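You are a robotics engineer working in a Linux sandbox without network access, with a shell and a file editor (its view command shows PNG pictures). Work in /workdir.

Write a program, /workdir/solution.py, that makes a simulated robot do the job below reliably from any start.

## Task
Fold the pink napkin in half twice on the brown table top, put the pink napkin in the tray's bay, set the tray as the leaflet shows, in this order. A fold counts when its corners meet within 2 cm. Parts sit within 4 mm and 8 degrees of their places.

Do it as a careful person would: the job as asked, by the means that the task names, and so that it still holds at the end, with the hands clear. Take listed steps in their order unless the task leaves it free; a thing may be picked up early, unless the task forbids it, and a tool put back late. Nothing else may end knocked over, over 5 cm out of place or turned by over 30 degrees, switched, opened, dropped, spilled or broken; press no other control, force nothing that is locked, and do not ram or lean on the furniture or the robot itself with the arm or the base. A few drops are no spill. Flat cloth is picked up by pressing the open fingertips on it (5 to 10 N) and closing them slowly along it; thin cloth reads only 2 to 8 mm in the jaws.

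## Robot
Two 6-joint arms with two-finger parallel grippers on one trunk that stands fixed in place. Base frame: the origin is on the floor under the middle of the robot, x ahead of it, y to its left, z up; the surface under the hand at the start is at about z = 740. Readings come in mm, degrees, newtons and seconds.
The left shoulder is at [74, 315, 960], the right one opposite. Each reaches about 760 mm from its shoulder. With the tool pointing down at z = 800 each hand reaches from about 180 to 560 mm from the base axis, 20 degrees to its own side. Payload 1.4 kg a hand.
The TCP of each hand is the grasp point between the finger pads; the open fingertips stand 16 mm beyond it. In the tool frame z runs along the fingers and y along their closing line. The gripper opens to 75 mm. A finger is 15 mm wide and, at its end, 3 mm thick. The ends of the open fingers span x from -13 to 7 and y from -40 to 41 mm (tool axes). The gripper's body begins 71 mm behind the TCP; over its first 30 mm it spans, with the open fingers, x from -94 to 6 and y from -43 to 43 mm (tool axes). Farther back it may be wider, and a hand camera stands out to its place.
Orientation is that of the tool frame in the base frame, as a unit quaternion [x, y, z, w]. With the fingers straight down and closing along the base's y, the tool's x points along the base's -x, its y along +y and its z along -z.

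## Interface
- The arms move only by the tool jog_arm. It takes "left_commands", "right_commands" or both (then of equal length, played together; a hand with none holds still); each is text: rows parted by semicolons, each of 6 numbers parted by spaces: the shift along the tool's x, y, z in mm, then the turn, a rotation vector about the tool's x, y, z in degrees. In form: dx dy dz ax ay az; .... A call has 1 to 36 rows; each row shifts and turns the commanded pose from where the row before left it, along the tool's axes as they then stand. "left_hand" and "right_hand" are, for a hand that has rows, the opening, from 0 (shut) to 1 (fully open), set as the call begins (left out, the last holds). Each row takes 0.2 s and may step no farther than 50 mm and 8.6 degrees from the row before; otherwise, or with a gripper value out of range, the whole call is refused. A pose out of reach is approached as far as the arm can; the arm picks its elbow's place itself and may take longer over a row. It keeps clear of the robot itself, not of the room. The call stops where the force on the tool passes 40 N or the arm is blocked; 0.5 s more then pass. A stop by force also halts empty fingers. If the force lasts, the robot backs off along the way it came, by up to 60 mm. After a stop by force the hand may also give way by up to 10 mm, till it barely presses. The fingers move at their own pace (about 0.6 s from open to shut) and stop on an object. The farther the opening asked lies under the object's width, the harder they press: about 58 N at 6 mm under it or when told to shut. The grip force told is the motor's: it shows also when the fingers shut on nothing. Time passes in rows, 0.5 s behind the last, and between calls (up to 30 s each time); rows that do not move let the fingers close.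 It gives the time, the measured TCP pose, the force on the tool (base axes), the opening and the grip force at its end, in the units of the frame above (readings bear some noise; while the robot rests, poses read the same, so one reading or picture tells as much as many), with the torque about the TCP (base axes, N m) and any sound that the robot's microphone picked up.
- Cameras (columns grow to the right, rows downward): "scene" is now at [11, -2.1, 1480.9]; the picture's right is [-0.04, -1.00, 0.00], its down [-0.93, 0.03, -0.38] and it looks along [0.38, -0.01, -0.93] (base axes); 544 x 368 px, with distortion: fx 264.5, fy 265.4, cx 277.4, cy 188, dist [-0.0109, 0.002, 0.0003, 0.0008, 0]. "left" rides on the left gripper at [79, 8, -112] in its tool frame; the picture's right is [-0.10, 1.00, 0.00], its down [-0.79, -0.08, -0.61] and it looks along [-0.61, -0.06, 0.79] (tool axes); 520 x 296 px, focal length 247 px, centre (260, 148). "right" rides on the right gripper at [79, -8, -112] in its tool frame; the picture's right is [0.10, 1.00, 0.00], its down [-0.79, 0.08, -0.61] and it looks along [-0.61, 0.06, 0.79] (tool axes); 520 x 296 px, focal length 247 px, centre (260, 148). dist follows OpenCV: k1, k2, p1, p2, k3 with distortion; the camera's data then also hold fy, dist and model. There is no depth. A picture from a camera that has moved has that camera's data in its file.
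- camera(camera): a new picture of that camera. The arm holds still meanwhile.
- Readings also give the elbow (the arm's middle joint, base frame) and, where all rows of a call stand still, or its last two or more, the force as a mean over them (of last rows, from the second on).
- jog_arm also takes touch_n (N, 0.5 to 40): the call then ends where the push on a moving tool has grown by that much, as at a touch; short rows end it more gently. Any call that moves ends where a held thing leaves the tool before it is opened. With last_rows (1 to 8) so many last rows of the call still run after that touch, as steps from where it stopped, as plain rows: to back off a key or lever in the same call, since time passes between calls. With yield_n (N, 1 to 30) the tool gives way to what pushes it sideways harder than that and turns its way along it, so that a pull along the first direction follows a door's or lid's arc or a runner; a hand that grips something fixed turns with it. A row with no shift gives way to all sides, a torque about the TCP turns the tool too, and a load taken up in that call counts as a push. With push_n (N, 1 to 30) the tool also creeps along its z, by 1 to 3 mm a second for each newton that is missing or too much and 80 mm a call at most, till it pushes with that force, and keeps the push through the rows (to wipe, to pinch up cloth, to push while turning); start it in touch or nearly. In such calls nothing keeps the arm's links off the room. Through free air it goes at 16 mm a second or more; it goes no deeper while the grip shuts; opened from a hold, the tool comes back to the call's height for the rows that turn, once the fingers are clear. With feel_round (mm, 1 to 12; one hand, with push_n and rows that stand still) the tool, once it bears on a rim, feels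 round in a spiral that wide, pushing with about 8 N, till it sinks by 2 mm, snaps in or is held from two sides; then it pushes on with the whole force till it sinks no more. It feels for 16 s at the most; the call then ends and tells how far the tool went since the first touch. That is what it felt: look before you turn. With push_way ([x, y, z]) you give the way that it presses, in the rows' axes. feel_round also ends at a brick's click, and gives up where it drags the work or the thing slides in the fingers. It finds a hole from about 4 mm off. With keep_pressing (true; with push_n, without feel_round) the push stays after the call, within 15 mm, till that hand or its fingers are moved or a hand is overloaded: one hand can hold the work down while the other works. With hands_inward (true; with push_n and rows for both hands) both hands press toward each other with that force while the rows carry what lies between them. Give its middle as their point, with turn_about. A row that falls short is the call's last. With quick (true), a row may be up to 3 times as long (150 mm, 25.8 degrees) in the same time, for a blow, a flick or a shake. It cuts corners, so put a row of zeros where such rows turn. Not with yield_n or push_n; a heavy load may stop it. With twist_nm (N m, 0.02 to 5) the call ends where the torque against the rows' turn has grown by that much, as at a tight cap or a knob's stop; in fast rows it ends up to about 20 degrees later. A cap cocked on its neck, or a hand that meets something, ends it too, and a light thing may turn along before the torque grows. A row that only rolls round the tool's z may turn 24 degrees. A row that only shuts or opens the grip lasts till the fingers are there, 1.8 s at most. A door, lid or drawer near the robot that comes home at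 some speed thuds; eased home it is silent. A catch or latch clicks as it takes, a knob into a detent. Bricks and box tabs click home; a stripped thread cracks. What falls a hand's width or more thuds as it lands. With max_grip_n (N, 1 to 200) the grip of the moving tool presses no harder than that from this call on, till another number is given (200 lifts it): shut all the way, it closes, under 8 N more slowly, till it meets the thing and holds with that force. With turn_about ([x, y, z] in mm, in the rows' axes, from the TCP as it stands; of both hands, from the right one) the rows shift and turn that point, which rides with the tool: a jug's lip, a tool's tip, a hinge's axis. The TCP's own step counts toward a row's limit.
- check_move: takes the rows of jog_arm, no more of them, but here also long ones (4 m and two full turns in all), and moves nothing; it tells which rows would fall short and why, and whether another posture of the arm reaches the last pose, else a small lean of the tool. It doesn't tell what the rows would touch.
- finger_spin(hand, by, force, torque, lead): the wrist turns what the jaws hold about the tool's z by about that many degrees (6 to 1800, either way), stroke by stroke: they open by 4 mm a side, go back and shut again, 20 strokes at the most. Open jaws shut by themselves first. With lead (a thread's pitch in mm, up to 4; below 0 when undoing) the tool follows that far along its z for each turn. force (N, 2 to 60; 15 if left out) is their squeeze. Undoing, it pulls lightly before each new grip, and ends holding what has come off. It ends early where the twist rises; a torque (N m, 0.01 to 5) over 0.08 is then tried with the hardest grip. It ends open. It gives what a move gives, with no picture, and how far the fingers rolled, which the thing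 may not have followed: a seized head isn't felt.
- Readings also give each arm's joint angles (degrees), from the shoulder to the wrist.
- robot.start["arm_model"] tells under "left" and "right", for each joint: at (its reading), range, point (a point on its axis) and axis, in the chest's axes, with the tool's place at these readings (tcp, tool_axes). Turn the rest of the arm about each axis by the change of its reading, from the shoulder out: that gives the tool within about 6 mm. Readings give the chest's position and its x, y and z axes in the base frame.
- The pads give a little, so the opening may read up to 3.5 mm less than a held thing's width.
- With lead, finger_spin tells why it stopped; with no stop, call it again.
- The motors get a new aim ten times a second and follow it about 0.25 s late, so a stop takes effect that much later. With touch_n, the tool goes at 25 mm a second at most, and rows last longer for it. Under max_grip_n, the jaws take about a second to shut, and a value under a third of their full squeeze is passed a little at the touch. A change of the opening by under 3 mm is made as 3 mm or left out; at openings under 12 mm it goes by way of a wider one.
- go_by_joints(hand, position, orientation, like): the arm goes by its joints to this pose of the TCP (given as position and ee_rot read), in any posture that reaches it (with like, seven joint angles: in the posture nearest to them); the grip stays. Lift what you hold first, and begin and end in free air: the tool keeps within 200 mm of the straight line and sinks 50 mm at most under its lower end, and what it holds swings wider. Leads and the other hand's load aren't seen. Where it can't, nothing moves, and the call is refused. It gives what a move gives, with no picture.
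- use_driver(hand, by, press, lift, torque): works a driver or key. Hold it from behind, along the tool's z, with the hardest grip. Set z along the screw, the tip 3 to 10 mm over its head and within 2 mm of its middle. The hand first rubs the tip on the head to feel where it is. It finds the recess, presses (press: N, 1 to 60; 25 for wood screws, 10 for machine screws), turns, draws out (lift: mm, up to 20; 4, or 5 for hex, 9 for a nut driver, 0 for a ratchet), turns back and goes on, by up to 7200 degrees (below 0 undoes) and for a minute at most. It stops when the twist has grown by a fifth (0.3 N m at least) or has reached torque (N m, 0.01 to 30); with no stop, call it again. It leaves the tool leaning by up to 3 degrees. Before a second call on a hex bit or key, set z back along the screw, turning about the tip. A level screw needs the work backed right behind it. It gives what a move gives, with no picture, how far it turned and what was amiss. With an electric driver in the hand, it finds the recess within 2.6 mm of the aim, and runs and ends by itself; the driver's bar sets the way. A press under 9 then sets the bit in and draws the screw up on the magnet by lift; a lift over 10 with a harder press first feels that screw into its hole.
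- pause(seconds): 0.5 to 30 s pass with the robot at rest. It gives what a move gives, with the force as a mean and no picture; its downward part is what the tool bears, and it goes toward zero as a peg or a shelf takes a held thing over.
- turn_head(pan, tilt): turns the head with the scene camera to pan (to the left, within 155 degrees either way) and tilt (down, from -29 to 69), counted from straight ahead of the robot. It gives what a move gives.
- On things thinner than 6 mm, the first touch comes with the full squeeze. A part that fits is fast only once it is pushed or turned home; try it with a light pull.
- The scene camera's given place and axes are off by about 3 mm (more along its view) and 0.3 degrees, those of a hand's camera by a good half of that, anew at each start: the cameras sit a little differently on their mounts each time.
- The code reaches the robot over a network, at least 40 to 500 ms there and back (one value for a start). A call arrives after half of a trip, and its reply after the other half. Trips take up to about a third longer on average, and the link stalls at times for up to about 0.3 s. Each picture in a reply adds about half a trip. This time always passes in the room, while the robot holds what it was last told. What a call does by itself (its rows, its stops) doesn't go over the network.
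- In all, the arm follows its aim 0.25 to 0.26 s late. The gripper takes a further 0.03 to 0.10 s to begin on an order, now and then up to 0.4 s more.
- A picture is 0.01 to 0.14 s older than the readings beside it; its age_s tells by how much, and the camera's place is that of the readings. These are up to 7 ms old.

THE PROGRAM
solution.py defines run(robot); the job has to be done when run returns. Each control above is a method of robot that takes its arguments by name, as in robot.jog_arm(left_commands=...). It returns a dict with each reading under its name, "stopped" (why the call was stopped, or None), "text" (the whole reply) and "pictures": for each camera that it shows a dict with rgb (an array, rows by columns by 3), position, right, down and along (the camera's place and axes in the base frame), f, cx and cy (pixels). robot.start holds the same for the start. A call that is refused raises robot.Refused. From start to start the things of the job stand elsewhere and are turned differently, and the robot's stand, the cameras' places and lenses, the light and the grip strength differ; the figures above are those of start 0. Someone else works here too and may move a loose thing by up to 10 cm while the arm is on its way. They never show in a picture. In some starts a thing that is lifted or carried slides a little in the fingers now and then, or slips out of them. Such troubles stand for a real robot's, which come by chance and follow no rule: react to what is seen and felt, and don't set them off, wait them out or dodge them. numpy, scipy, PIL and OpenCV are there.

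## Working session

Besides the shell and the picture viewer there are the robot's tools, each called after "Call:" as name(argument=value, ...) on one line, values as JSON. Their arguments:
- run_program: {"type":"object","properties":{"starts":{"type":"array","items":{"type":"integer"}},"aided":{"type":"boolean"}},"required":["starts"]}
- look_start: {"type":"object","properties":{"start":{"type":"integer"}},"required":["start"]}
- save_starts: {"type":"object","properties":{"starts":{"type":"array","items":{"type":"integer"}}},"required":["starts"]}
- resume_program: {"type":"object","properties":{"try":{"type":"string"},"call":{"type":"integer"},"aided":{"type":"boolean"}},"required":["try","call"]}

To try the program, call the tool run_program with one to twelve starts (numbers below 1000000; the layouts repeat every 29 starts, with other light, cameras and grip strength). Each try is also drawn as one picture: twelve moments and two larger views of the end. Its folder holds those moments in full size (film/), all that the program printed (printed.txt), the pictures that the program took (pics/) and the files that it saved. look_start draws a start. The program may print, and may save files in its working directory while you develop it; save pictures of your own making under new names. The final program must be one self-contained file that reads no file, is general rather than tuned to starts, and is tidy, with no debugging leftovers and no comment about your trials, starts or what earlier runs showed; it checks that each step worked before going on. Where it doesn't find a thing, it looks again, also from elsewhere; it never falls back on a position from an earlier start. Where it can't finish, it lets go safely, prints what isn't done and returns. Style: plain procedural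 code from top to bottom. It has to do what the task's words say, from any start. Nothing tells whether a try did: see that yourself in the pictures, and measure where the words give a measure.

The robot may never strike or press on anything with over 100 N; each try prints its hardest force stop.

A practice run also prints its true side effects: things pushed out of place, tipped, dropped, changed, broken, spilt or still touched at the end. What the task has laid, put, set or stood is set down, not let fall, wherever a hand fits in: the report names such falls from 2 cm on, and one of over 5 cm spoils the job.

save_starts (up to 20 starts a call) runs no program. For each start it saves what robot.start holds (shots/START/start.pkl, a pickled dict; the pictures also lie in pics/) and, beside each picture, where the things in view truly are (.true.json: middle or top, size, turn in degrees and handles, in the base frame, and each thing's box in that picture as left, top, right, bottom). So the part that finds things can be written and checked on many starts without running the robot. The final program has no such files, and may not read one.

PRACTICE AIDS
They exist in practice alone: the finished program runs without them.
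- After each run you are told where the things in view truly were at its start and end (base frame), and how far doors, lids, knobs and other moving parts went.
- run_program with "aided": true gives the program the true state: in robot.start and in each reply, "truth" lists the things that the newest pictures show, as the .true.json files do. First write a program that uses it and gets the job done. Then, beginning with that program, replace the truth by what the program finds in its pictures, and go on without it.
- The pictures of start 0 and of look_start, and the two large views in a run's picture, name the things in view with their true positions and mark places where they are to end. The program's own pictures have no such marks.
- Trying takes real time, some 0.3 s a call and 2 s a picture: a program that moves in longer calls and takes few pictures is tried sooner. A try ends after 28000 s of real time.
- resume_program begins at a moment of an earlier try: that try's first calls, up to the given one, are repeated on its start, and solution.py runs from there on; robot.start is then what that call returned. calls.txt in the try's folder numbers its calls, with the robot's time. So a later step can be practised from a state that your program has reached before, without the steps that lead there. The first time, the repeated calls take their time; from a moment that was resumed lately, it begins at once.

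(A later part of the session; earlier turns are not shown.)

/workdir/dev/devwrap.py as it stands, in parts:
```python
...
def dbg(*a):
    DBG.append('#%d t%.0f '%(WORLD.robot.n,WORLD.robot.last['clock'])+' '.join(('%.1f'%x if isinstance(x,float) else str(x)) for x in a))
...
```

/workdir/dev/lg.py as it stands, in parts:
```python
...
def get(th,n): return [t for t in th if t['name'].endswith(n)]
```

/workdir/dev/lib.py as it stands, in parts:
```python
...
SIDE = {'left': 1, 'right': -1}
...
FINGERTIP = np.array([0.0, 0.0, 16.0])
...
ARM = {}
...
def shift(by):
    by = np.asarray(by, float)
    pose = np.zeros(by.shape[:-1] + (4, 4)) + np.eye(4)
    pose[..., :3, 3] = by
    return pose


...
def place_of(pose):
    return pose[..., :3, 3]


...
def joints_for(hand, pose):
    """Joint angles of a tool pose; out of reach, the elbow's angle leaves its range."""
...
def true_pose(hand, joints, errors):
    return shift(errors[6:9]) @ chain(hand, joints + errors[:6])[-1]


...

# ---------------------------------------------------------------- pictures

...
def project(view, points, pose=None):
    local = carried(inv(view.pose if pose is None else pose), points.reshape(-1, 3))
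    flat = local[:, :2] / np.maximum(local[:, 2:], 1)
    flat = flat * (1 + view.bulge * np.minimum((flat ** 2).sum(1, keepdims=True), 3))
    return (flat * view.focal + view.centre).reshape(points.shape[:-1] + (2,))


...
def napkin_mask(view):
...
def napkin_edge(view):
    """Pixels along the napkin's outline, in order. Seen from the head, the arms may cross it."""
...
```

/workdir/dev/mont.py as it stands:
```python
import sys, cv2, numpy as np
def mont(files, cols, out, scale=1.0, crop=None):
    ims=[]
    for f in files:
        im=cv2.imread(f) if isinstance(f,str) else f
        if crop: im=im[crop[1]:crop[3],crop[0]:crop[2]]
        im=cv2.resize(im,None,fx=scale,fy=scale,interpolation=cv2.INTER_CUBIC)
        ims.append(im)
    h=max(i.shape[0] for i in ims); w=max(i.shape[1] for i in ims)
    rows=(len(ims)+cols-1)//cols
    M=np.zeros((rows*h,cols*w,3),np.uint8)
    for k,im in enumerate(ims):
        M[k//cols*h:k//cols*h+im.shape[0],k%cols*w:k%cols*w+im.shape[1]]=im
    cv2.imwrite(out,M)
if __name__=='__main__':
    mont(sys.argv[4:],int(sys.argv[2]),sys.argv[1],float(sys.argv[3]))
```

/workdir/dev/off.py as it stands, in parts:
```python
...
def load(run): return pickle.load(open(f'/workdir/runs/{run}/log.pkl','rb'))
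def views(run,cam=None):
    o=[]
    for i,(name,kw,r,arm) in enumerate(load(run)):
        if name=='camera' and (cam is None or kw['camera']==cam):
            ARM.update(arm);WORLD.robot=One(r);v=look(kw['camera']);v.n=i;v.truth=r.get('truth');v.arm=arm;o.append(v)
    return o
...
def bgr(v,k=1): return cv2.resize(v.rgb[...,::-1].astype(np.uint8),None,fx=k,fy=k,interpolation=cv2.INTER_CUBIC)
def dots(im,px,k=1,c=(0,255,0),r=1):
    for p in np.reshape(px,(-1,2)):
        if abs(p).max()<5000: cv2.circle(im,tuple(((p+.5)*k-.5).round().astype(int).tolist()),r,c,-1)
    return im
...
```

```bash
cd /workdir/dev; cat > t20.py <<'E'
from off import *
import glob,re
for d in sorted(glob.glob('../runs/06[678]_*')):
    run=d.split('/')[-1]
    try: log=load(run)
    except: continue
    for i,(name,kw,r,arm) in enumerate(log):
        if name=='jog_arm' and 'push_n' in kw and 'left_commands' in kw and 'right_commands' in kw:
            b=log[i-1][2]; a=log[i+1][2]
            # last truth
            t=None
            for j in range(i,0,-1):
                tt=[x for x in log[j][2].get('truth') or [] if 'napkin' in x['name']]
                if tt: t=tt[0];jj=j;break
            o=[]
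            ARM.update(log[i+1][3])
            for h in SIDE:
                arm=ARM[h]
                def tip(rr):
                    pose=shift(rr[h+'_position']);pose[:3,:3]=Rotation.from_quat(rr[h+'_ee_rot']).as_matrix()
                    p=true_pose(h,joints_for(h,pose),arm.errors);return p
                p0,p1=tip(b),tip(r)
                f=lambda p:place_of(p@shift(FINGERTIP-[1.5,0,0]))
                o.append('%s z%5.1f>%5.1f dxy%-8s F%-11s>%-11s tiltY%5.1f w%.1f%s'%(h[0],f(p0)[2]-740,f(p1)[2]-740,','.join('%d'%x for x in (f(p1)-f(p0))[:2]),','.join('%d'%x for x in b[h+'_ft_force']),','.join('%d'%x for x in r[h+'_ft_force']),np.degrees(np.arcsin(p1[2,1])),a[h+'_gripper_width'],'!!' if a[h+'_gripper_width']<1 else '  '))
            print(run[1:3],run[9:],i,*o)
E
python3 t20.py 2>&1 | cut -c1-190
```

```text
66 116 91 l z  1.8>  1.8 dxy3,-1     F-2,2,13    >0,0,8       tiltY  0.4 w2.3   r z -2.1> -2.1 dxy-1,0     F0,0,5      >-1,0,8      tiltY  0.6 w2.3  
66 116 117 l z  1.7>  2.1 dxy3,0      F-3,1,10    >0,0,7       tiltY  0.5 w1.7   r z -3.3> -2.9 dxy-1,-1    F2,0,9      >0,1,8       tiltY  0.3 w2.3  
66 117 117 l z  0.6>  0.6 dxy-1,0     F0,0,11     >-1,0,7      tiltY -1.3 w1.8   r z -0.4> -0.3 dxy0,0      F0,0,10     >0,0,8       tiltY  0.6 w2.2  
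66 117 168 l z -1.0> -1.0 dxy0,0      F0,1,8      >0,0,8       tiltY -0.8 w2.2   r z  1.0>  1.4 dxy0,0      F1,0,11     >1,1,8       tiltY  0.1 w2.3  
66 119 147 l z  2.1>  2.6 dxy0,0      F-1,0,12    >0,0,7       tiltY -0.1 w8.7   r z  2.4>  2.7 dxy0,0      F0,-1,12    >0,0,7       tiltY  0.5 w2.2  
66 119 170 l z  2.3>  2.9 dxy0,0      F0,0,10     >1,0,8       tiltY  0.1 w1.9   r z  1.4>  1.3 dxy2,0      F-3,-1,9    >-1,-1,9     tiltY  0.1 w2.2  
66 121 112 l z  2.1>  2.2 dxy0,-1     F0,2,11     >0,1,7       tiltY -0.8 w2.2   r z -0.3> -0.2 dxy0,0      F0,-2,7     >-2,0,8      tiltY -0.1 w2.2  
66 121 139 l z  0.0>  0.0 dxy0,0      F0,1,7      >-1,1,7      tiltY -0.5 w2.2   r z -0.3> -0.2 dxy1,0      F0,0,8      >0,0,8       tiltY -0.2 w2.2  
66 123 138 l z -0.2>  0.1 dxy2,0      F0,0,8      >1,0,8       tiltY  0.1 w2.2   r z -1.2> -1.4 dxy-2,0     F0,0,7      >0,0,7       tiltY  0.2 w2.2  
66 130 93 l z  2.5>  2.4 dxy-2,0     F3,-2,9     >0,0,9       tiltY -0.5 w1.9   r z  2.2>  2.5 dxy0,0      F0,-1,9     >0,0,8       tiltY  0.3 w2.2  
66 130 174 l z -0.5> -0.6 dxy0,0      F0,1,8      >-1,0,8      tiltY -0.3 w2.2   r z  2.6>  2.3 dxy-3,0     F2,0,11     >0,0,8       tiltY -0.1 w2.2  
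66 131 84 l z  1.8>  2.0 dxy-1,0     F0,0,13     >0,0,8       tiltY -0.5 w1.8   r z -0.8> -0.8 dxy-1,0     F0,0,9      >0,0,8       tiltY  0.5 w2.1  
66 131 110 l z -1.6> -2.0 dxy-1,0     F0,0,8      >-1,0,7      tiltY -0.9 w2.1   r z -2.8> -2.7 dxy-1,0     F0,0,7      >0,0,7       tiltY  0.2 w2.1  
66 135 73 l z -0.3> -0.2 dxy-1,0     F0,1,9      >0,0,8       tiltY -0.4 w1.9   r z -0.2> -0.2 dxy0,0      F0,0,7      >0,0,8       tiltY  0.2 w2.4  
66 135 101 l z -1.3> -1.7 dxy0,0      F1,-1,7     >0,-1,8      tiltY -0.3 w1.9   r z -0.6> -0.9 dxy0,0      F0,0,10     >0,0,8       tiltY  0.2 w2.4  
66 138 121 l z  1.0>  1.0 dxy-1,0     F0,0,11     >0,0,8       tiltY -0.5 w2.2   r z -1.1> -1.4 dxy1,0      F0,0,7      >0,0,8       tiltY  0.4 w1.9  
66 138 143 l z  1.8>  2.3 dxy1,0      F0,-1,11    >0,0,7       tiltY -0.1 w2.2   r z -0.7> -0.6 dxy1,0      F0,0,7      >-2,-1,7     tiltY  0.2 w2.2  
66 142 87 l z  0.3>  0.7 dxy0,1      F0,0,9      >0,-1,8      tiltY -0.1 w2.0   r z -0.4> -0.3 dxy2,0      F-1,0,9     >0,-1,9      tiltY  0.2 w2.0  
66 142 111 l z  0.7>  1.1 dxy-2,2     F0,0,11     >1,0,9       tiltY -0.2 w2.2   r z -0.3>  0.4 dxy0,0      F0,0,11     >1,0,7       tiltY  0.1 w2.2  
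68 145 88 l z -0.3> -0.0 dxy0,0      F0,0,9      >0,0,7       tiltY -0.3 w2.4   r z -1.4> -1.1 dxy-1,0     F0,0,7      >0,0,9       tiltY  0.6 w1.9  
68 145 113 l z  0.3>  0.3 dxy-1,0     F0,0,9      >0,0,8       tiltY -0.2 w2.2   r z -2.0> -1.9 dxy0,0      F0,-1,7     >0,0,7       tiltY  0.7 w1.9  
68 146 114 l z  1.9>  1.8 dxy0,-1     F-1,0,9     >-1,0,8      tiltY -0.6 w1.9   r z -0.4> -0.4 dxy0,1      F-1,-1,9    >-1,0,9      tiltY  0.1 w0.0!!
68 146 138 l z  2.1>  1.8 dxy-3,0     F0,0,11     >0,0,8       tiltY -0.7 w2.4   r z -0.2> -0.8 dxy-1,-2    F0,1,9      >0,0,8       tiltY  0.5 w1.9  
68 146 167 l z -1.4> -1.9 dxy0,0      F2,-1,6     >0,0,8       tiltY  0.1 w2.4   r z -3.0> -3.5 dxy-1,0     F3,0,4      >0,0,8       tiltY  0.1 w0.0!!
68 146 195 l z -1.1> -1.8 dxy-5,-1    F-1,0,9     >-1,0,7      tiltY -1.2 w2.2   r z -3.4> -3.8 dxy-1,0     F2,1,6      >0,0,7       tiltY  0.3 w1.9  
68 148 145 l z  1.9>  2.6 dxy0,0      F0,0,15     >0,0,7       tiltY  0.2 w1.7   r z  1.4>  1.5 dxy0,0      F0,-1,10    >0,0,9       tiltY  0.4 w2.3  
68 148 174 l z  3.1>  3.0 dxy9,-2     F-3,0,10    >0,0,8       tiltY  1.5 w0.0!! r z -0.1> -0.1 dxy0,0      F-1,0,9     >0,0,7       tiltY  0.2 w2.3  
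68 148 199 l z  2.7>  3.3 dxy6,0      F-1,0,10    >0,-1,8      tiltY  1.0 w1.4   r z  0.1>  0.3 dxy0,1      F0,0,10     >0,0,7       tiltY  0.5 w2.6  
68 150 119 l z  2.8>  2.9 dxy-2,0     F1,0,13     >0,0,9       tiltY -1.1 w1.9   r z -0.8> -0.8 dxy-1,-1    F1,0,9      >0,0,8       tiltY  0.3 w2.2  
68 150 148 l z  0.7>  0.4 dxy-4,3     F0,0,8      >-1,1,8      tiltY -0.5 w0.0!! r z -0.7> -0.3 dxy0,-1     F0,0,8      >1,0,7       tiltY  0.2 w2.2  
68 150 174 l z  0.2>  0.3 dxy-1,0     F0,0,9      >0,0,8       tiltY -0.8 w2.2   r z -0.3>  0.6 dxy-1,-1    F0,0,10     >0,0,8       tiltY  0.5 w0.0!!
68 150 211 l z  0.0>  0.3 dxy1,0      F0,1,9      >0,0,8       tiltY  0.1 w2.2   r z -0.2>  0.5 dxy-1,0     F-1,0,9     >1,0,8       tiltY  0.5 w3.0  
68 152 143 l z -0.4> -0.4 dxy-1,0     F0,0,8      >0,0,8       tiltY -0.1 w1.8   r z  0.1>  0.4 dxy-2,0     F0,0,10     >0,1,7       tiltY  0.2 w2.2  
68 152 164 l z -1.1> -0.9 dxy0,0      F-1,0,8     >0,0,8       tiltY -0.2 w2.2   r z  0.6>  0.3 dxy0,0      F0,0,5      >-1,0,8      tiltY  0.3 w2.3  
68 155 175 l z -0.8> -0.9 dxy-1,0     F0,1,7      >0,1,9       tiltY -0.6 w2.2   r z -0.8> -1.0 dxy-2,0     F1,0,5      >0,0,8       tiltY  0.4 w1.9  
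68 155 204 l z -2.0> -2.4 dxy0,0      F0,0,7      >-1,0,8      tiltY -0.6 w2.2   r z -1.2> -1.3 dxy-1,-1    F-1,0,8     >0,0,8       tiltY  0.3 w2.2  
68 159 88 l z  2.0>  2.1 dxy-4,1     F1,-1,10    >0,0,8       tiltY -1.1 w1.8   r z  0.8>  1.0 dxy0,0      F0,0,12     >0,0,8       tiltY  0.3 w2.2  
68 159 116 l z -0.6> -1.3 dxy0,0      F2,-1,7     >0,0,7       tiltY -0.6 w1.8   r z -0.0>  0.3 dxy0,0      F1,-1,10    >0,0,8       tiltY  0.4 w2.2  
68 164 58 l z -0.4> -0.3 dxy-1,1     F0,0,8      >0,0,7       tiltY -0.3 w2.2   r z -0.5> -0.5 dxy0,0      F-1,0,6     >0,0,8       tiltY  0.2 w1.8  
68 164 81 l z -1.4> -1.9 dxy0,0      F0,-1,4     >0,-1,8      tiltY -0.1 w1.8   r z -1.3> -1.4 dxy1,1      F-2,0,8     >-1,-1,7     tiltY  0.2 w2.2  
68 167 146 l z  1.2>  1.1 dxy0,0      F-2,0,10    >-1,0,8      tiltY -0.1 w2.0   r z -4.5> -4.8 dxy-1,0     F0,0,7      >-1,-1,7     tiltY  0.3 w2.0  
68 167 171 l z  2.0>  2.2 dxy0,0      F0,-1,10    >-1,0,7      tiltY -0.0 w2.0   r z -4.2> -4.8 dxy0,0      F0,0,5      >-1,-1,7     tiltY  0.1 w2.0  
68 171 93 l z  0.1>  0.3 dxy-1,0     F-1,1,8     >0,0,8       tiltY -0.7 w2.3   r z  0.3>  0.5 dxy-1,-1    F1,1,10     >0,0,8       tiltY  0.5 w2.3  
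68 171 117 l z  0.1>  0.4 dxy0,-1     F0,1,8      >-1,0,8      tiltY -0.4 w2.3   r z  0.3>  0.4 dxy-2,0     F1,1,8      >0,0,8       tiltY  0.2 w2.3  
68 173 152 l z -0.1> -0.0 dxy-1,1     F0,0,9      >0,0,8       tiltY -0.3 w2.2   r z -1.8> -1.8 dxy0,0      F-1,-1,8    >-1,0,9      tiltY  0.4 w2.2  
68 173 175 l z  0.2>  0.5 dxy2,0      F-3,0,9     >0,0,8       tiltY  0.3 w2.4   r z -2.0> -2.1 dxy0,0      F0,0,9      >0,-1,8      tiltY  0.6 w2.4  
```

```bash
cd /workdir/dev; cat > t21.py <<'E'
from off import *
log=load('068_start150')
for i in (146,147,148,149,150,151):
    name,kw,r,arm=log[i]; print(i,name,list(r.get('pictures',{})),r['text'][:600].replace('\n',' | ') if i==148 else '')
print([t for t in log[148][2]['truth'] if 'napkin' in t['name']])
E
python3 t21.py; ls ../runs/068_start150 ../runs/068_start150/film; ls ../runs/068_start150/pics | wc -l
```

```text
146 jog_arm [] 
147 jog_arm [] 
148 jog_arm [] clock: 324.2 | left_position: [418.4, 89.7, 757.5] | left_ee_rot: [0.695, 0.719, 0.005, -0.011] | left_ft_force: [-1.0, 1.2, 8.1] | left_mean force: [-0.89, 0.03, 8.41] | left_ft_torque: [-0.03, -0.03, 0.01] | left_gripper_width: 1.0 | left_grasp_force: 0.0 | left_joint angles: [35.6, 51.8, 0.0, 82.1, 47.3, 90.7, -52.6] | left_elbow: [245.0, 168.0, 1122.9] | right_position: [430.9, -210.3, 754.7] | right_ee_rot: [0.716, -0.697, -0.014, -0.037] | right_ft_force: [1.2, -0.1, 7.9] | right_mean force: [0.35, 0.21, 8.26] | right_ft_torque: [0.01, 0.0, 0.02] | right_gripper_width: 2.2 | right_grasp_force: 10.1 | right_joint angles: 
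149 jog_arm [] 
150 go_by_joints [] 
151 go_by_joints [] 
[{'name': 'pink napkin', 'centre': [419.0, -64.0, 742.0], 'corners': [[528.0, 94.0, 755.0], [273.0, 93.0, 741.0], [293.0, -229.0, 741.0], [520.0, -217.0, 750.0]], 'top_z': 756.0, 'own_corners': [[487.0, 102.0, 741.0], [474.0, -216.0, 742.0], [293.0, -229.0, 741.0], [273.0, 93.0, 741.0]], 'lies_open': 0.81}]
../runs/068_start150:
calls.txt
ck_0.pkl
ck_1.pkl
ck_2.pkl
ck_3.pkl
ck_4.pkl
dbg.txt
film
film.png
log.pkl
pics
printed.txt
solution.py

../runs/068_start150/film:
00_0s.png
01_55s.png
02_97s.png
03_153s.png
04_207s.png
05_289s.png
06_345s.png
07_448s.png
08_496s.png
09_565s.png
10_600s.png
11_654s.png
120
```

```bash
cd /workdir/dev; cat > t22.py <<'E'
from off import *
vs=views('068_start160','scene')
v=vs[-1]
im=bgr(v,2)
e=napkin_edge(v);dots(im,e,2)
m=napkin_mask(v)
im2=bgr(v,2);im2[cv2.resize(m.astype(np.uint8),None,fx=2,fy=2)>0]=(255,0,255);im2[cv2.resize(v.hidden.astype(np.uint8),None,fx=2,fy=2)>0]//=2
mont([im[200:,250:850],im2[200:,250:850]],2,'/tmp/a.png')
print([t['own_corners'] for t in v.truth if 'napkin' in t['name']])
E
python3 t22.py
```

```text
[[[197.0, 175.0, 741.0], [194.0, -148.0, 741.0], [516.0, -157.0, 743.0], [520.0, 165.0, 741.0]]]
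```

View /tmp/a.png

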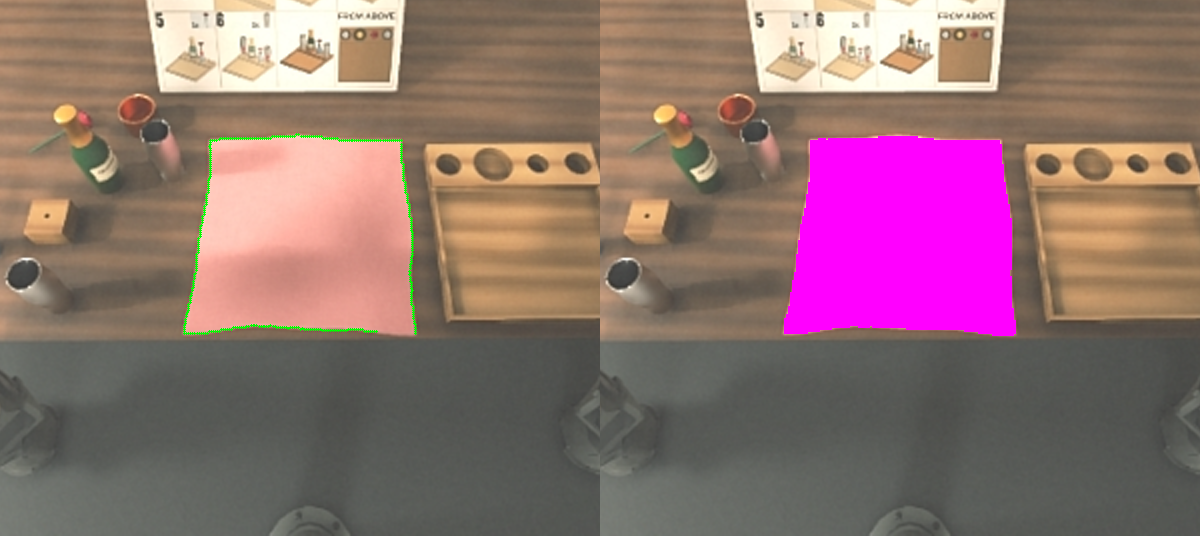

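```bash
cd /workdir/runs; for d in 066_start* 067_start* 068_start*; do if grep -q 'scooped' $d/dbg.txt; then echo == $d $(grep -o 'var.*' $d/dbg.txt | tail -1); grep 'NAP3\|scooped\|there\|NAP4\|quarter' $d/dbg.txt | cut -d' ' -f3- | cut -c1-170; fi; done
```

```text
== 066_start116
NAP3 c0 [522 198 742] x [ 0  0  3 -3] y [ 0 14  7 -8] z [ 0 -1  2 -1] MAX 22.2 top 26.0 [13.9, 13.9]
quarter [441.8  52.2 740. ] 163.5 162.0
scooped c0 [522 198 742] x [ 0  0  3 -4] y [ 0 13  4 -8] z [ 0 -1  2 -1] MAX 21.4 top 32.0 [0.0, 3.6]
there c0 [ 453 -161  750] x [ 0  1  2 -3] y [ 0  3 -5 -7] z [ 0  1  1 -1] MAX 11.0 top 43.0 [0.0, 3.3]
NAP4 c0 [ 453 -161  750] x [ 0  1  2 -3] y [ 0  3 -5 -7] z [ 0  1  1 -1] MAX 11.0 top 33.0 [0.0, 16.2]
== 066_start119
NAP3 c0 [533 150 742] x [ 0 -9 -4 -2] y [ 0 13  8 -7] z [ 0 -1  8 -1] MAX 21.2 top 24.0 [13.9, 13.9]
quarter [449.6  10.4 740. ] 159.9 159.0
scooped c0 [533 150 742] x [ 0 -8 -3 -2] y [ 0 12  5 -7] z [ 0 -1  4 -1] MAX 19.9 top 33.0 [0.0, 3.7]
there c0 [ 409 -208  750] x [ 0 -2 -2 -2] y [ 0  4 -2 -5] z [ 0  0  1 -1] MAX 9.1 top 41.0 [0.0, 3.4]
NAP4 c0 [ 409 -208  750] x [ 0 -2 -2 -2] y [ 0  4 -1 -5] z [ 0  0  1 -1] MAX 9.1 top 30.0 [0.0, 16.4]
== 066_start121
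NAP3 c0 [536  43 741] x [  0  -7  -3 -15] y [  0  -1  -8 -28] z [ 0  1  3 -1] MAX 31.8 top 23.0 [13.8, 14.1]
quarter [ 461.7 -124.3  740. ] 156.4 160.0
scooped c0 [535  47 741] x [  0  -7  -1 -14] y [  0  -1 -12 -28] z [ 0  1  3 -1] MAX 31.3 top 27.0 [0.0, 2.9]
there c0 [ 448 -289  750] x [ 0 -6 -3 -1] y [  0  -1 -11  -4] z [ 0  1  2 -1] MAX 11.6 top 36.0 [0.0, 2.6]
NAP4 c0 [ 448 -288  750] x [ 0 -6 -2 -1] y [  0  -1 -11  -5] z [ 0  1  2 -1] MAX 11.4 top 30.0 [0.0, 15.7]
== 066_start130
NAP3 c0 [515  20 741] x [ 0  7 13 10] y [  0 -31 -37 -17] z [0 1 2 0] MAX 39.3 top 42.0 [13.7, 14.1]
quarter [ 454.8 -164.4  740. ] 159.3 171.0
scooped c0 [515  20 741] x [ 0  8 13 10] y [  0 -32 -38 -17] z [0 1 2 0] MAX 40.2 top 39.0 [0.0, 3.0]
there c0 [ 538 -323  749] x [ 0  7 11  8] y [  0 -37 -45 -13] z [0 1 2 0] MAX 46.4 top 47.0 [0.0, 3.0]
NAP4 c0 [ 538 -323  749] x [ 0  7 11  7] y [  0 -37 -45 -13] z [0 1 2 0] MAX 46.4 top 47.0 [0.0, 16.3]
== 066_start131
NAP3 c0 [514  84 742] x [ 0 -7 -3  9] y [ 0 14  9 -2] z [ 0 -1  3 -1] MAX 22.6 top 29.0 [13.6, 14.0]
quarter [438.5 -54.6 740. ] 157.0 156.1
scooped c0 [513  84 742] x [ 0 -6 -2 10] y [ 0 14  0 -2] z [ 0 -1  2 -1] MAX 22.6 top 34.0 [0.0, 2.8]
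there c0 [ 397 -260  750] x [ 0 -2  6  7] y [  0   2 -20   1] z [ 0  0  2 -1] MAX 23.5 top 41.0 [0.0, 2.8]
NAP4 c0 [ 397 -260  750] x [ 0 -2  7  7] y [  0   2 -19   1] z [ 0  0  2 -1] MAX 22.9 top 39.0 [0.0, 15.7]
== 066_start135
NAP3 c0 [519  -4 742] x [  0 -13 -11   1] y [  0 -17 -22  -7] z [ 0  1  1 -1] MAX 24.6 top 52.0 [13.8, 14.0]
quarter [ 442.9 -166.7  740. ] 161.6 166.5
scooped c0 [519  -3 742] x [  0 -12 -11   0] y [  0 -17 -22  -7] z [ 0  1  1 -1] MAX 24.6 top 26.0 [0.0, 4.1]
there c0 [ 453 -336  750] x [  0 -11  -9  -2] y [  0 -28 -35  -4] z [ 0  1  2 -1] MAX 36.2 top 41.0 [0.0, 2.7]
NAP4 c0 [ 453 -336  750] x [  0 -11  -9  -2] y [  0 -28 -35  -4] z [ 0  1  2 -1] MAX 36.2 top 31.0 [0.0, 15.7]
== 066_start138
NAP3 c0 [502 194 741] x [ 0 -8 -2  1] y [  0  45  34 -10] z [0 0 0 0] MAX 55.7 top 21.0 [13.9, 13.9]
quarter [438.3  54.3 740. ] 166.2 174.6
scooped c0 [502 194 741] x [ 0 -9 -3  1] y [  0  45  34 -10] z [0 0 0 0] MAX 55.9 top 32.0 [0.0, 3.7]
there c0 [ 537 -159  749] x [ 0 -5  0  0] y [  0  36  25 -10] z [0 0 0 0] MAX 46.3 top 43.0 [0.0, 3.4]
NAP4 c0 [ 537 -159  749] x [ 0 -5  0  0] y [  0  36  25 -10] z [0 0 0 0] MAX 46.3 top 31.0 [0.0, 16.4]
== 066_start142
NAP3 c0 [517  42 741] x [  0 -21 -11   1] y [ 0  4  5 -6] z [0 0 0 0] MAX 24.2 top 24.0 [13.7, 14.0]
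quarter [ 440.4 -103.7  740. ] 157.6 153.1
scooped c0 [517  42 741] x [  0 -20 -10   0] y [ 0  0  2 -6] z [0 1 1 0] MAX 20.9 top 30.0 [0.0, 3.9]
there c0 [ 449 -292  750] x [  0 -12  -5  -1] y [  0 -22 -22  -2] z [ 0  1  1 -1] MAX 25.1 top 39.0 [0.0, 2.5]
NAP4 c0 [ 449 -292  750] x [  0 -12  -4  -1] y [  0 -22 -22  -2] z [ 0  1  1 -1] MAX 25.1 top 36.0 [0.0, 15.7]
== 068_start145 var (0, 0, 1)
NAP3 c0 [521 164 742] x [ 0 -6 -4 -1] y [  0 -35 -33  -7] z [ 0 31 40 -1] MAX 52.0 top 42.0 [75.0, 24.0]
quarter [445.2  15.3 740. ] 165.9 161.6
scooped c0 [522 164 742] x [ 0 -6 -6 -2] y [ 0  2 -4 -6] z [ 0 11 26 -1] MAX 27.4 top 36.0 [0.0, 1.7]
there c0 [ 436 -130  750] x [  0 -11   9   1] y [  0  -1 -23  -7] z [ 0  3 -1 -1] MAX 30.0 top 37.0 [0.0, 1.7]
NAP4 c0 [ 436 -129  750] x [  0 -11   9   1] y [  0  -1 -23  -8] z [ 0  3 -1 -1] MAX 30.0 top 34.0 [0.0, 15.6]
== 068_start146 var (0, 1, 0)
NAP3 c0 [491  89 742] x [  0 -23   3   8] y [ 0 15  0 -7] z [ 0 -1  0 -1] MAX 38.0 top 29.0 [74.8, 23.8]
quarter [429.3 -64.1 740. ] 163.2 160.7
scooped c0 [490  89 742] x [  0 -22   5   9] y [ 0 14 -6 -8] z [ 0 -1  0 -1] MAX 38.0 top 31.0 [0.0, 3.5]
there c0 [ 391 -247  750] x [  0 -16  10   4] y [  0  -2 -25   3] z [ 0  1  0 -1] MAX 34.7 top 43.0 [0.0, 3.2]
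NAP4 c0 [ 391 -248  750] x [  0 -16  10   4] y [  0  -1 -24   4] z [ 0  1  0 -1] MAX 34.7 top 39.0 [0.0, 16.2]
== 068_start150 var (1, 1, 0)
NAP3 c0 [401  78 741] c3 [95  3  0] c1 [-73 -73  10] c2-c1 [159  74  15] top 42.0 [74.6, 31.7]
quarter [429.3 -65.9 740. ] 157.0 151.6
scooped c0 [400  78 741] c3 [95  3  0] c1 [-72 -74  13] c2-c1 [156  85 -12] top 42.0 [0.0, 7.7]
there c0 [ 350 -304  751] c3 [96  1 -2] c1 [-71 -71   7] c2-c1 [154  63  -8] top 41.0 [0.0, 7.5]
NAP4 c0 [ 353 -325  751] c3 [97 -1 -2] c1 [-76 -73   4] c2-c1 [158  61  -5] top 40.0 [0.0, 16.8]
== 068_start152 var (0, 0, 1)
NAP3 c0 [521 173 741] x [ 0 10 12  5] y [  0  -7 -12  -8] z [0 0 2 0] MAX 17.1 top 27.0 [74.6, 24.1]
quarter [451.6  15.3 740. ] 165.1 156.5
scooped c0 [521 173 741] x [ 0  9 11  5] y [  0  -6 -10  -7] z [0 0 1 0] MAX 14.9 top 40.0 [0.0, 8.5]
there c0 [ 504 -135  750] x [0 9 9 5] y [  0  -8 -32  -9] z [ 0  5 18 -1] MAX 37.8 top 51.0 [0.0, 8.4]
NAP4 c0 [ 504 -135  750] x [0 9 9 5] y [  0  -8 -32 -10] z [ 0  5 18 -1] MAX 37.8 top 35.0 [0.0, 16.4]
== 068_start155 var (1, 0, 1)
NAP3 c0 [519  54 742] x [ 0 15 13 -1] y [  0 -21 -26  -7] z [ 0 23 22 -1] MAX 36.5 top 26.0 [75.1, 31.8]
quarter [ 455.5 -116.9  740. ] 166.6 165.7
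scooped c0 [520  54 742] x [ 0 18 16 -2] y [  0 -18 -23  -7] z [ 0 -1  0 -1] MAX 28.0 top 25.0 [0.0, 8.1]
there c0 [ 493 -335  750] x [ 0 20 19 -1] y [  0 -36 -43  -6] z [ 0 -1  0 -1] MAX 47.0 top 56.0 [0.0, 2.6]
NAP4 c0 [ 492 -335  750] x [ 0 19 19 -1] y [  0 -42 -54  -6] z [ 0 -1 -1 -1] MAX 57.3 top 30.0 [0.0, 15.5]
== 068_start159 var (1, 1, 1)
REFUSED go_by_joints it found no way there; nothing moved
REFUSED go_by_joints it found no way there; nothing moved
NAP3 c0 [531  46 745] x [ 0 -3  3  2] y [ 0 -5 -6 -5] z [ 0 27 26 -4] MAX 31.4 top 33.0 [74.9, 32.0]
quarter [ 410.  -182.2  740. ] 196.9 210.5
scooped c0 [509 -83 741] x [ 0  5  5 -3] y [  0   1 -13  -5] z [0 1 1 0] MAX 14.0 top 27.0 [0.0, 1.8]
there c0 [ 560 -376  753] x [ 0  3  3 -4] y [  0 -23 -41  -1] z [ 0 -4 -4 -4] MAX 41.3 top 47.0 [0.0, 1.8]
NAP4 c0 [ 561 -396  753] x [ 0  2  2 -4] y [  0 -23 -46  -1] z [ 0 -4 -4 -4] MAX 46.2 top 47.0 [0.0, 15.7]
== 068_start164 var (1, 1, 1)
REFUSED go_by_joints it found no way there; nothing moved
REFUSED go_by_joints it found no way there; nothing moved
REFUSED go_by_joints it found no way there; nothing moved
NAP3 c0 [525  33 742] x [ 0 -6 -8 -3] y [  0  -9 -15  -5] z [ 0  1  2 -1] MAX 17.1 top 36.0 [74.9, 32.0]
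quarter [ 445.9 -135.8  740. ] 150.9 163.1
scooped c0 [528  23 742] x [ 0 -5 -7 -3] y [  0 -10 -16  -4] z [ 0  1  2 -1] MAX 17.6 top 33.0 [0.0, 3.6]
there c0 [ 463 -348  751] x [  0  -8 -10  -4] y [  0 -23 -28  -5] z [ 0  0  1 -2] MAX 29.7 top 41.0 [0.0, 3.2]
NAP4 c0 [ 463 -348  751] x [  0  -8 -10  -4] y [  0 -22 -28  -5] z [ 0  0  1 -2] MAX 29.7 top 34.0 [0.0, 16.2]
== 068_start167 var (0, 0, 0)
NAP3 c0 [519 160 742] x [ 0 -1 -1 -3] y [  0   2   0 -10] z [ 0  2  5 -1] MAX 12.5 top 29.0 [74.9, 24.2]
quarter [438.4  11.5 740. ] 164.4 165.2
scooped c0 [520 159 742] x [ 0  1  0 -4] y [  0  -2  -2 -10] z [ 0  0  1 -1] MAX 10.8 top 38.0 [0.0, 2.3]
there c0 [ 544 -153  750] x [ 0 -4  1 -3] y [ 0 22  0  2] z [ 0 -1  3 -1] MAX 22.9 top 47.0 [0.0, 2.3]
NAP4 c0 [ 544 -153  750] x [ 0 -5  1 -3] y [ 0 22  1  2] z [ 0 -1  3 -1] MAX 22.6 top 34.0 [0.0, 16.4]
== 068_start171 var (1, 0, 0)
REFUSED go_by_joints it found no way there; nothing moved
REFUSED go_by_joints it found no way there; nothing moved
NAP3 c0 [519  85 742] x [ 0 -4 -2  2] y [  0 -12 -14  -5] z [ 0 26 27 -1] MAX 30.5 top 40.0 [74.9, 32.0]
quarter [ 407.6 -165.3  740. ] 192.5 211.8
scooped c0 [510 -47 742] x [ 0 -2 -3 -1] y [  0  -6 -15  -6] z [ 0  0  1 -1] MAX 15.3 top 41.0 [0.0, 3.9]
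there c0 [ 464 -336  771] x [ 0  1  2 -1] y [  0  -9 -20  -1] z [  0   0   0 -11] MAX 22.2 top 50.0 [0.0, 3.9]
NAP4 c0 [ 464 -337  771] x [ 0  0  2 -1] y [  0  -8 -21   0] z [  0   0   0 -11] MAX 23.9 top 50.0 [0.0, 16.0]
== 068_start173 var (0, 1, 1)
NAP3 c0 [508 108 742] x [ 0 -8 -3  2] y [ 0  5  3 -4] z [ 0  1  3 -1] MAX 13.6 top 27.0 [74.9, 24.0]
quarter [446.4 -56.4 740. ] 161.3 154.6
scooped c0 [509 108 742] x [ 0 -9 -4  1] y [ 0  5  3 -4] z [ 0  1  3 -1] MAX 13.6 top 29.0 [0.0, 4.3]
there c0 [ 530 -193  749] x [ 0 -5 -1  2] y [ 0 -1 -4 -1] z [0 1 2 0] MAX 7.1 top 42.0 [0.0, 4.3]
NAP4 c0 [ 530 -193  749] x [ 0 -5 -1  2] y [ 0  0 -4 -1] z [0 1 2 0] MAX 7.1 top 39.0 [0.0, 16.3]
```

```bash
cd /workdir/runs; for d in 068_start{145,146,152,155,159,164,167,171,173}; do echo == $d; grep ' strip\| corner\| end \|landed\|tips\|alone\|NAP3\|NAP2' $d/dbg.txt | cut -d' ' -f3- | cut -c1-150; done
```

```text
== 068_start145
NAP2 c0 [524 296 742] c3 [-1 -5 -1] c1 [   3 -317    0] c2-c1 [ -2 -11   1] top 14.0 [16.2, 16.0]
strip [372.  -34.4   0.2] size 152.4 322.3 c [152 329 155  12 152   1 151 324]
corner c0 [521 291 742] c3 [-1 -6 -1] c1 [   2 -303   28] c2-c1 [-6 -7  3] top 33.0 [1.9, 2.0]
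end [125.6   nan] guess 199.3 c [ 136  201  153  -97  147 -104  135  195] holds [23.  30.1] [126.2  26.7]
landed c0 [515 164 742] x [ 0 -1 -8 -2] y [  0 -38 -43  -6] z [ 0 34 41 -1] MAX 59.9 top 46.0 [1.9, 2.0]
tips -21,-37,11 -118,-47,29 var (0, 0, 1)
alone c0 [521 164 742] x [  0  -3 -11  -2] y [  0 -38 -43  -7] z [ 0 35 41 -1] MAX 60.4 top 43.0 [75.0, 2.0]
NAP3 c0 [521 164 742] x [ 0 -6 -4 -1] y [  0 -35 -33  -7] z [ 0 31 40 -1] MAX 52.0 top 42.0 [75.0, 24.0]
== 068_start146
NAP2 c0 [494 215 742] c3 [ 7 -8 -1] c1 [   8 -318    0] c2-c1 [  9 -13   0] top 26.0 [16.2, 15.9]
strip [ 364.  -110.8   -1.1] size 142.5 321.8 c [123 328 137  10 147  -2 131 320]
corner c0 [490 210 742] c3 [10 -8 -1] c1 [   5 -313   18] c2-c1 [ 9 -6  8] top 38.0 [2.4, 1.9]
end [195.5 129.2] guess 205.6 c [ 113  203  130 -103  139 -109  123  196] holds [21.6 30.7] [133.5  19.7]
landed c0 [486  85 742] x [  0 -13  -5   9] y [  0 -40 -42  -7] z [ 0 24 35 -1] MAX 54.9 top 39.0 [2.4, 1.9]
tips -5,-32,9 -115,-43,26 var (0, 1, 0)
alone c0 [491  89 742] x [  0 -13  -5   8] y [  0 -40 -42  -7] z [ 0 25 36 -1] MAX 55.5 top 38.0 [74.8, 1.9]
NAP3 c0 [491  89 742] x [  0 -23   3   8] y [ 0 15  0 -7] z [ 0 -1  0 -1] MAX 38.0 top 29.0 [74.8, 23.8]
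== 068_start152
NAP2 c0 [534 295 742] c3 [ 5 -5 -1] c1 [ -12 -317    0] c2-c1 [ -1 -11   1] top 15.0 [16.2, 16.2]
strip [365.7 -20.8  -2.9] size 151.8 321.8 c [152 323 156   6 155  -4 157 319]
corner c0 [531 289 742] c3 [ 5 -4 -1] c1 [  -6 -303   25] c2-c1 [-4 -6  5] top 33.0 [1.9, 2.1]
end [151.8 154.1] guess 198.8 c [ 142  196  156 -105  154 -111  147  192] holds [26.5 30.6] [125.4  25.1]
landed c0 [521 172 741] x [ 0  4 -1  5] y [  0 -45 -51  -7] z [ 0 37 45  0] MAX 68.0 top 46.0 [1.9, 2.1]
tips -26,-39,16 -125,-44,28 var (0, 0, 1)
alone c0 [521 173 742] x [0 5 0 5] y [  0 -47 -52  -8] z [ 0 36 44 -1] MAX 68.1 top 46.0 [74.6, 2.1]
NAP3 c0 [521 173 741] x [ 0 10 12  5] y [  0  -7 -12  -8] z [0 0 2 0] MAX 17.1 top 27.0 [74.6, 24.1]
== 068_start155
NAP2 c0 [529  84 742] c3 [-2 -5 -1] c1 [   1 -318    0] c2-c1 [-3 -9  1] top 13.0 [16.3, 16.3]
strip [ 371.5 -239.4    0.9] size 151.0 321.9 c [162 320 158   2 155  -6 160 315]
strip [ 382.  -240.2    1.7] size 141.3 321.7 c [156 319 149   1 144  -6 154 314]
strip [ 390.  -241.6    3.4] size 142.8 318.4 c [157 317 148   2 144  -6 155 312]
strip [ 378.5 -236.7    1.5] size 144.1 318.3 c [157 317 150   0 146  -8 155 312]
corner c0 [525  86 742] c3 [-2 -5 -1] c1 [  16 -306   25] c2-c1 [-5 -3  2] top 29.0 [1.9, 2.2]
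end [279.8 145.9] guess 283.3 c [146 281 164 -18 157 -22 145 276] holds [27.4 30.5] [126.1  26.4]
landed c0 [517  54 742] x [ 0 18 13 -1] y [  0 -50 -54  -7] z [ 0 34 37 -1] MAX 66.7 top 39.0 [1.9, 1.9]
tips -19,-45,12 -129,-60,17 var (1, 0, 1)
alone c0 [519  54 742] x [ 0 18 12 -1] y [  0 -50 -53  -7] z [ 0 34 37 -1] MAX 65.7 top 39.0 [75.1, 1.9]
NAP3 c0 [519  54 742] x [ 0 15 13 -1] y [  0 -21 -26  -7] z [ 0 23 22 -1] MAX 36.5 top 26.0 [75.1, 31.8]
== 068_start159
NAP2 c0 [536  90 744] c3 [ 3 -5 -3] c1 [ -17 -318   -1] c2-c1 [  0 -10  -1] top 15.0 [15.8, 16.2]
strip [ 359.9 -226.1   -3.5] size 157.2 324.9 c [156 326 158   7 159  -2 159 321]
corner c0 [535  86 744] c3 [ 3 -5 -3] c1 [ -19 -307   19] c2-c1 [-3 -5  4] top 34.0 [1.9, 1.9]
end [285.7 152.8] guess 289.9 c [145 288 153 -16 149 -21 148 283] holds [24.8 33.5] [133.2  21.1]
landed c0 [527  42 746] x [  0  -6 -10   2] y [  0 -25 -29  -5] z [ 0 22 31 -5] MAX 44.9 top 43.0 [1.8, 1.9]
tips -28,-21,13 -137,-32,22 var (1, 1, 1)
alone c0 [531  46 746] x [ 0 -1 -5  2] y [  0 -26 -30  -5] z [ 0 24 32 -5] MAX 45.2 top 38.0 [74.9, 1.9]
NAP3 c0 [531  46 745] x [ 0 -3  3  2] y [ 0 -5 -6 -5] z [ 0 27 26 -4] MAX 31.4 top 33.0 [74.9, 32.0]
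== 068_start164
NAP2 c0 [525  78 742] c3 [-2 -5 -1] c1 [   7 -318    0] c2-c1 [-3 -7  0] top 13.0 [15.8, 16.2]
strip [ 378.9 -251.7    1.8] size 148.5 318.7 c [156 324 153   6 150   0 154 320]
corner c0 [526  70 742] c3 [-3 -4 -1] c1 [   2 -306   23] c2-c1 [-7 -4  1] top 34.0 [1.8, 2.2]
end [277.6 150.1] guess 283.7 c [151 283 146 -18 139 -22 148 278] holds [23.7 29.7] [134.3  19.3]
landed c0 [525  33 742] x [  0 -10 -17  -3] y [  0 -58 -61  -5] z [ 0 58 62 -1] MAX 88.6 top 64.0 [1.8, 2.2]
tips -23,-54,42 -135,-69,40 var (1, 1, 1)
alone c0 [525  33 742] x [  0 -10 -17  -3] y [  0 -58 -61  -5] z [ 0 58 62 -1] MAX 88.6 top 64.0 [74.9, 2.2]
NAP3 c0 [525  33 742] x [ 0 -6 -8 -3] y [  0  -9 -15  -5] z [ 0  1  2 -1] MAX 17.1 top 36.0 [74.9, 32.0]
== 068_start167
NAP2 c0 [527 289 742] c3 [-2 -4 -1] c1 [   2 -317    0] c2-c1 [-4 -9  0] top 15.0 [16.0, 16.0]
strip [369.9 -35.2   1.3] size 151.3 324.1 c [164 320 159   3 155  -5 162 316]
corner c0 [525 286 742] c3 [-2 -5 -1] c1 [  -1 -305   28] c2-c1 [-8 -4  2] top 33.0 [2.0, 2.0]
end [117.8   nan] guess 201.1 c [ 143  195  153 -106  145 -110  141  190] holds [23.1 30.5] [122.7  26.1]
landed c0 [514 159 742] x [  0  -3 -12  -3] y [  0 -38 -43  -9] z [ 0 38 42 -1] MAX 61.3 top 46.0 [2.0, 2.0]
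tips -31,-32,9 -123,-40,26 var (0, 0, 0)
alone c0 [519 160 742] x [  0  -3 -12  -3] y [  0 -37 -42 -10] z [ 0 40 43 -1] MAX 61.3 top 45.0 [74.9, 2.0]
NAP3 c0 [519 160 742] x [ 0 -1 -1 -3] y [  0   2   0 -10] z [ 0  2  5 -1] MAX 12.5 top 29.0 [74.9, 24.2]
== 068_start171
NAP2 c0 [527 131 742] c3 [ 2 -5 -1] c1 [  -1 -316    0] c2-c1 [ -2 -11   1] top 15.0 [16.4, 16.4]
strip [ 369.7 -189.1   -0.1] size 157.4 319.5 c [156 320 156   4 154  -6 158 315]
corner c0 [525 127 742] c3 [ 3 -5 -1] c1 [   1 -302   26] c2-c1 [-3 -7  4] top 35.0 [2.0, 2.0]
end [275.4 147.5] guess 281.6 c [139 279 157 -22 154 -27 143 274] holds [27.4 29.7] [126.9  25.2]
landed c0 [515  86 742] x [ 0 -6 -9  3] y [  0 -37 -42  -5] z [ 0 33 42 -1] MAX 60.1 top 44.0 [2.0, 2.0]
tips -34,-33,16 -134,-46,26 var (1, 0, 0)
alone c0 [516  89 742] x [ 0 -3 -6  3] y [  0 -38 -43  -6] z [ 0 35 42 -1] MAX 60.4 top 44.0 [74.9, 2.0]
NAP3 c0 [519  85 742] x [ 0 -4 -2  2] y [  0 -12 -14  -5] z [ 0 26 27 -1] MAX 30.5 top 40.0 [74.9, 32.0]
== 068_start173
NAP2 c0 [505 238 741] c3 [ 1 -3  0] c1 [  27 -315    1] c2-c1 [  1 -10   0] top 15.0 [16.3, 16.3]
strip [ 379.3 -104.5    4.4] size 153.4 318.5 c [151 331 154  15 154   5 152 328]
corner c0 [503 233 741] c3 [ 1 -3  0] c1 [  26 -306   24] c2-c1 [-3 -6  4] top 36.0 [1.9, 1.9]
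end [191.9 143.2] guess 195.9 c [ 133  204  151  -98  148 -104  134  201] holds [23.6 27.7] [134.1  19.3]
landed c0 [503 103 741] x [ 0 -2 -5  2] y [  0 -30 -34  -3] z [ 0 28 36  0] MAX 49.8 top 45.0 [1.9, 1.9]
tips -18,-36,12 -128,-60,27 var (0, 1, 1)
alone c0 [507 107 742] x [ 0 -2 -6  2] y [  0 -31 -36  -4] z [ 0 28 36 -1] MAX 51.3 top 38.0 [74.9, 1.9]
NAP3 c0 [508 108 742] x [ 0 -8 -3  2] y [ 0  5  3 -4] z [ 0  1  3 -1] MAX 13.6 top 27.0 [74.9, 24.0]
```

```bash
cd /workdir/dev; cat > t23.py <<'E'
from off import *
ims=[]
for s in (152,167,173,146):
    run='068_start%d'%s
    n=int([l for l in open(f'../runs/{run}/dbg.txt') if 'CHECKPOINT 3' in l][0].split()[0][1:])
    vs=[v for v in views(run) if n-14<v.n<=n and v.camera!='scene']
    print(s,[(v.n,v.camera) for v in vs])
    for v in (vs[0],vs[-1]):
        im=bgr(v,1)
        c=np.array([t['own_corners'] for t in v.truth if 'napkin' in t['name']][0])
        for p,col in zip(project(v,c),((0,0,255),(0,255,0),(255,0,0),(0,255,255))): dots(im,p,1,col,2)
        ims.append(im)
mont(ims,2,'/tmp/a.png',1.3)
E
python3 t23.py
```

```text
152 [(201, 'left'), (203, 'left'), (206, 'left'), (207, 'right')]
167 [(209, 'left'), (211, 'left'), (214, 'left'), (215, 'right')]
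173 [(214, 'left'), (216, 'left'), (219, 'left'), (220, 'right')]
146 [(228, 'left'), (230, 'left'), (233, 'left'), (234, 'right')]
```

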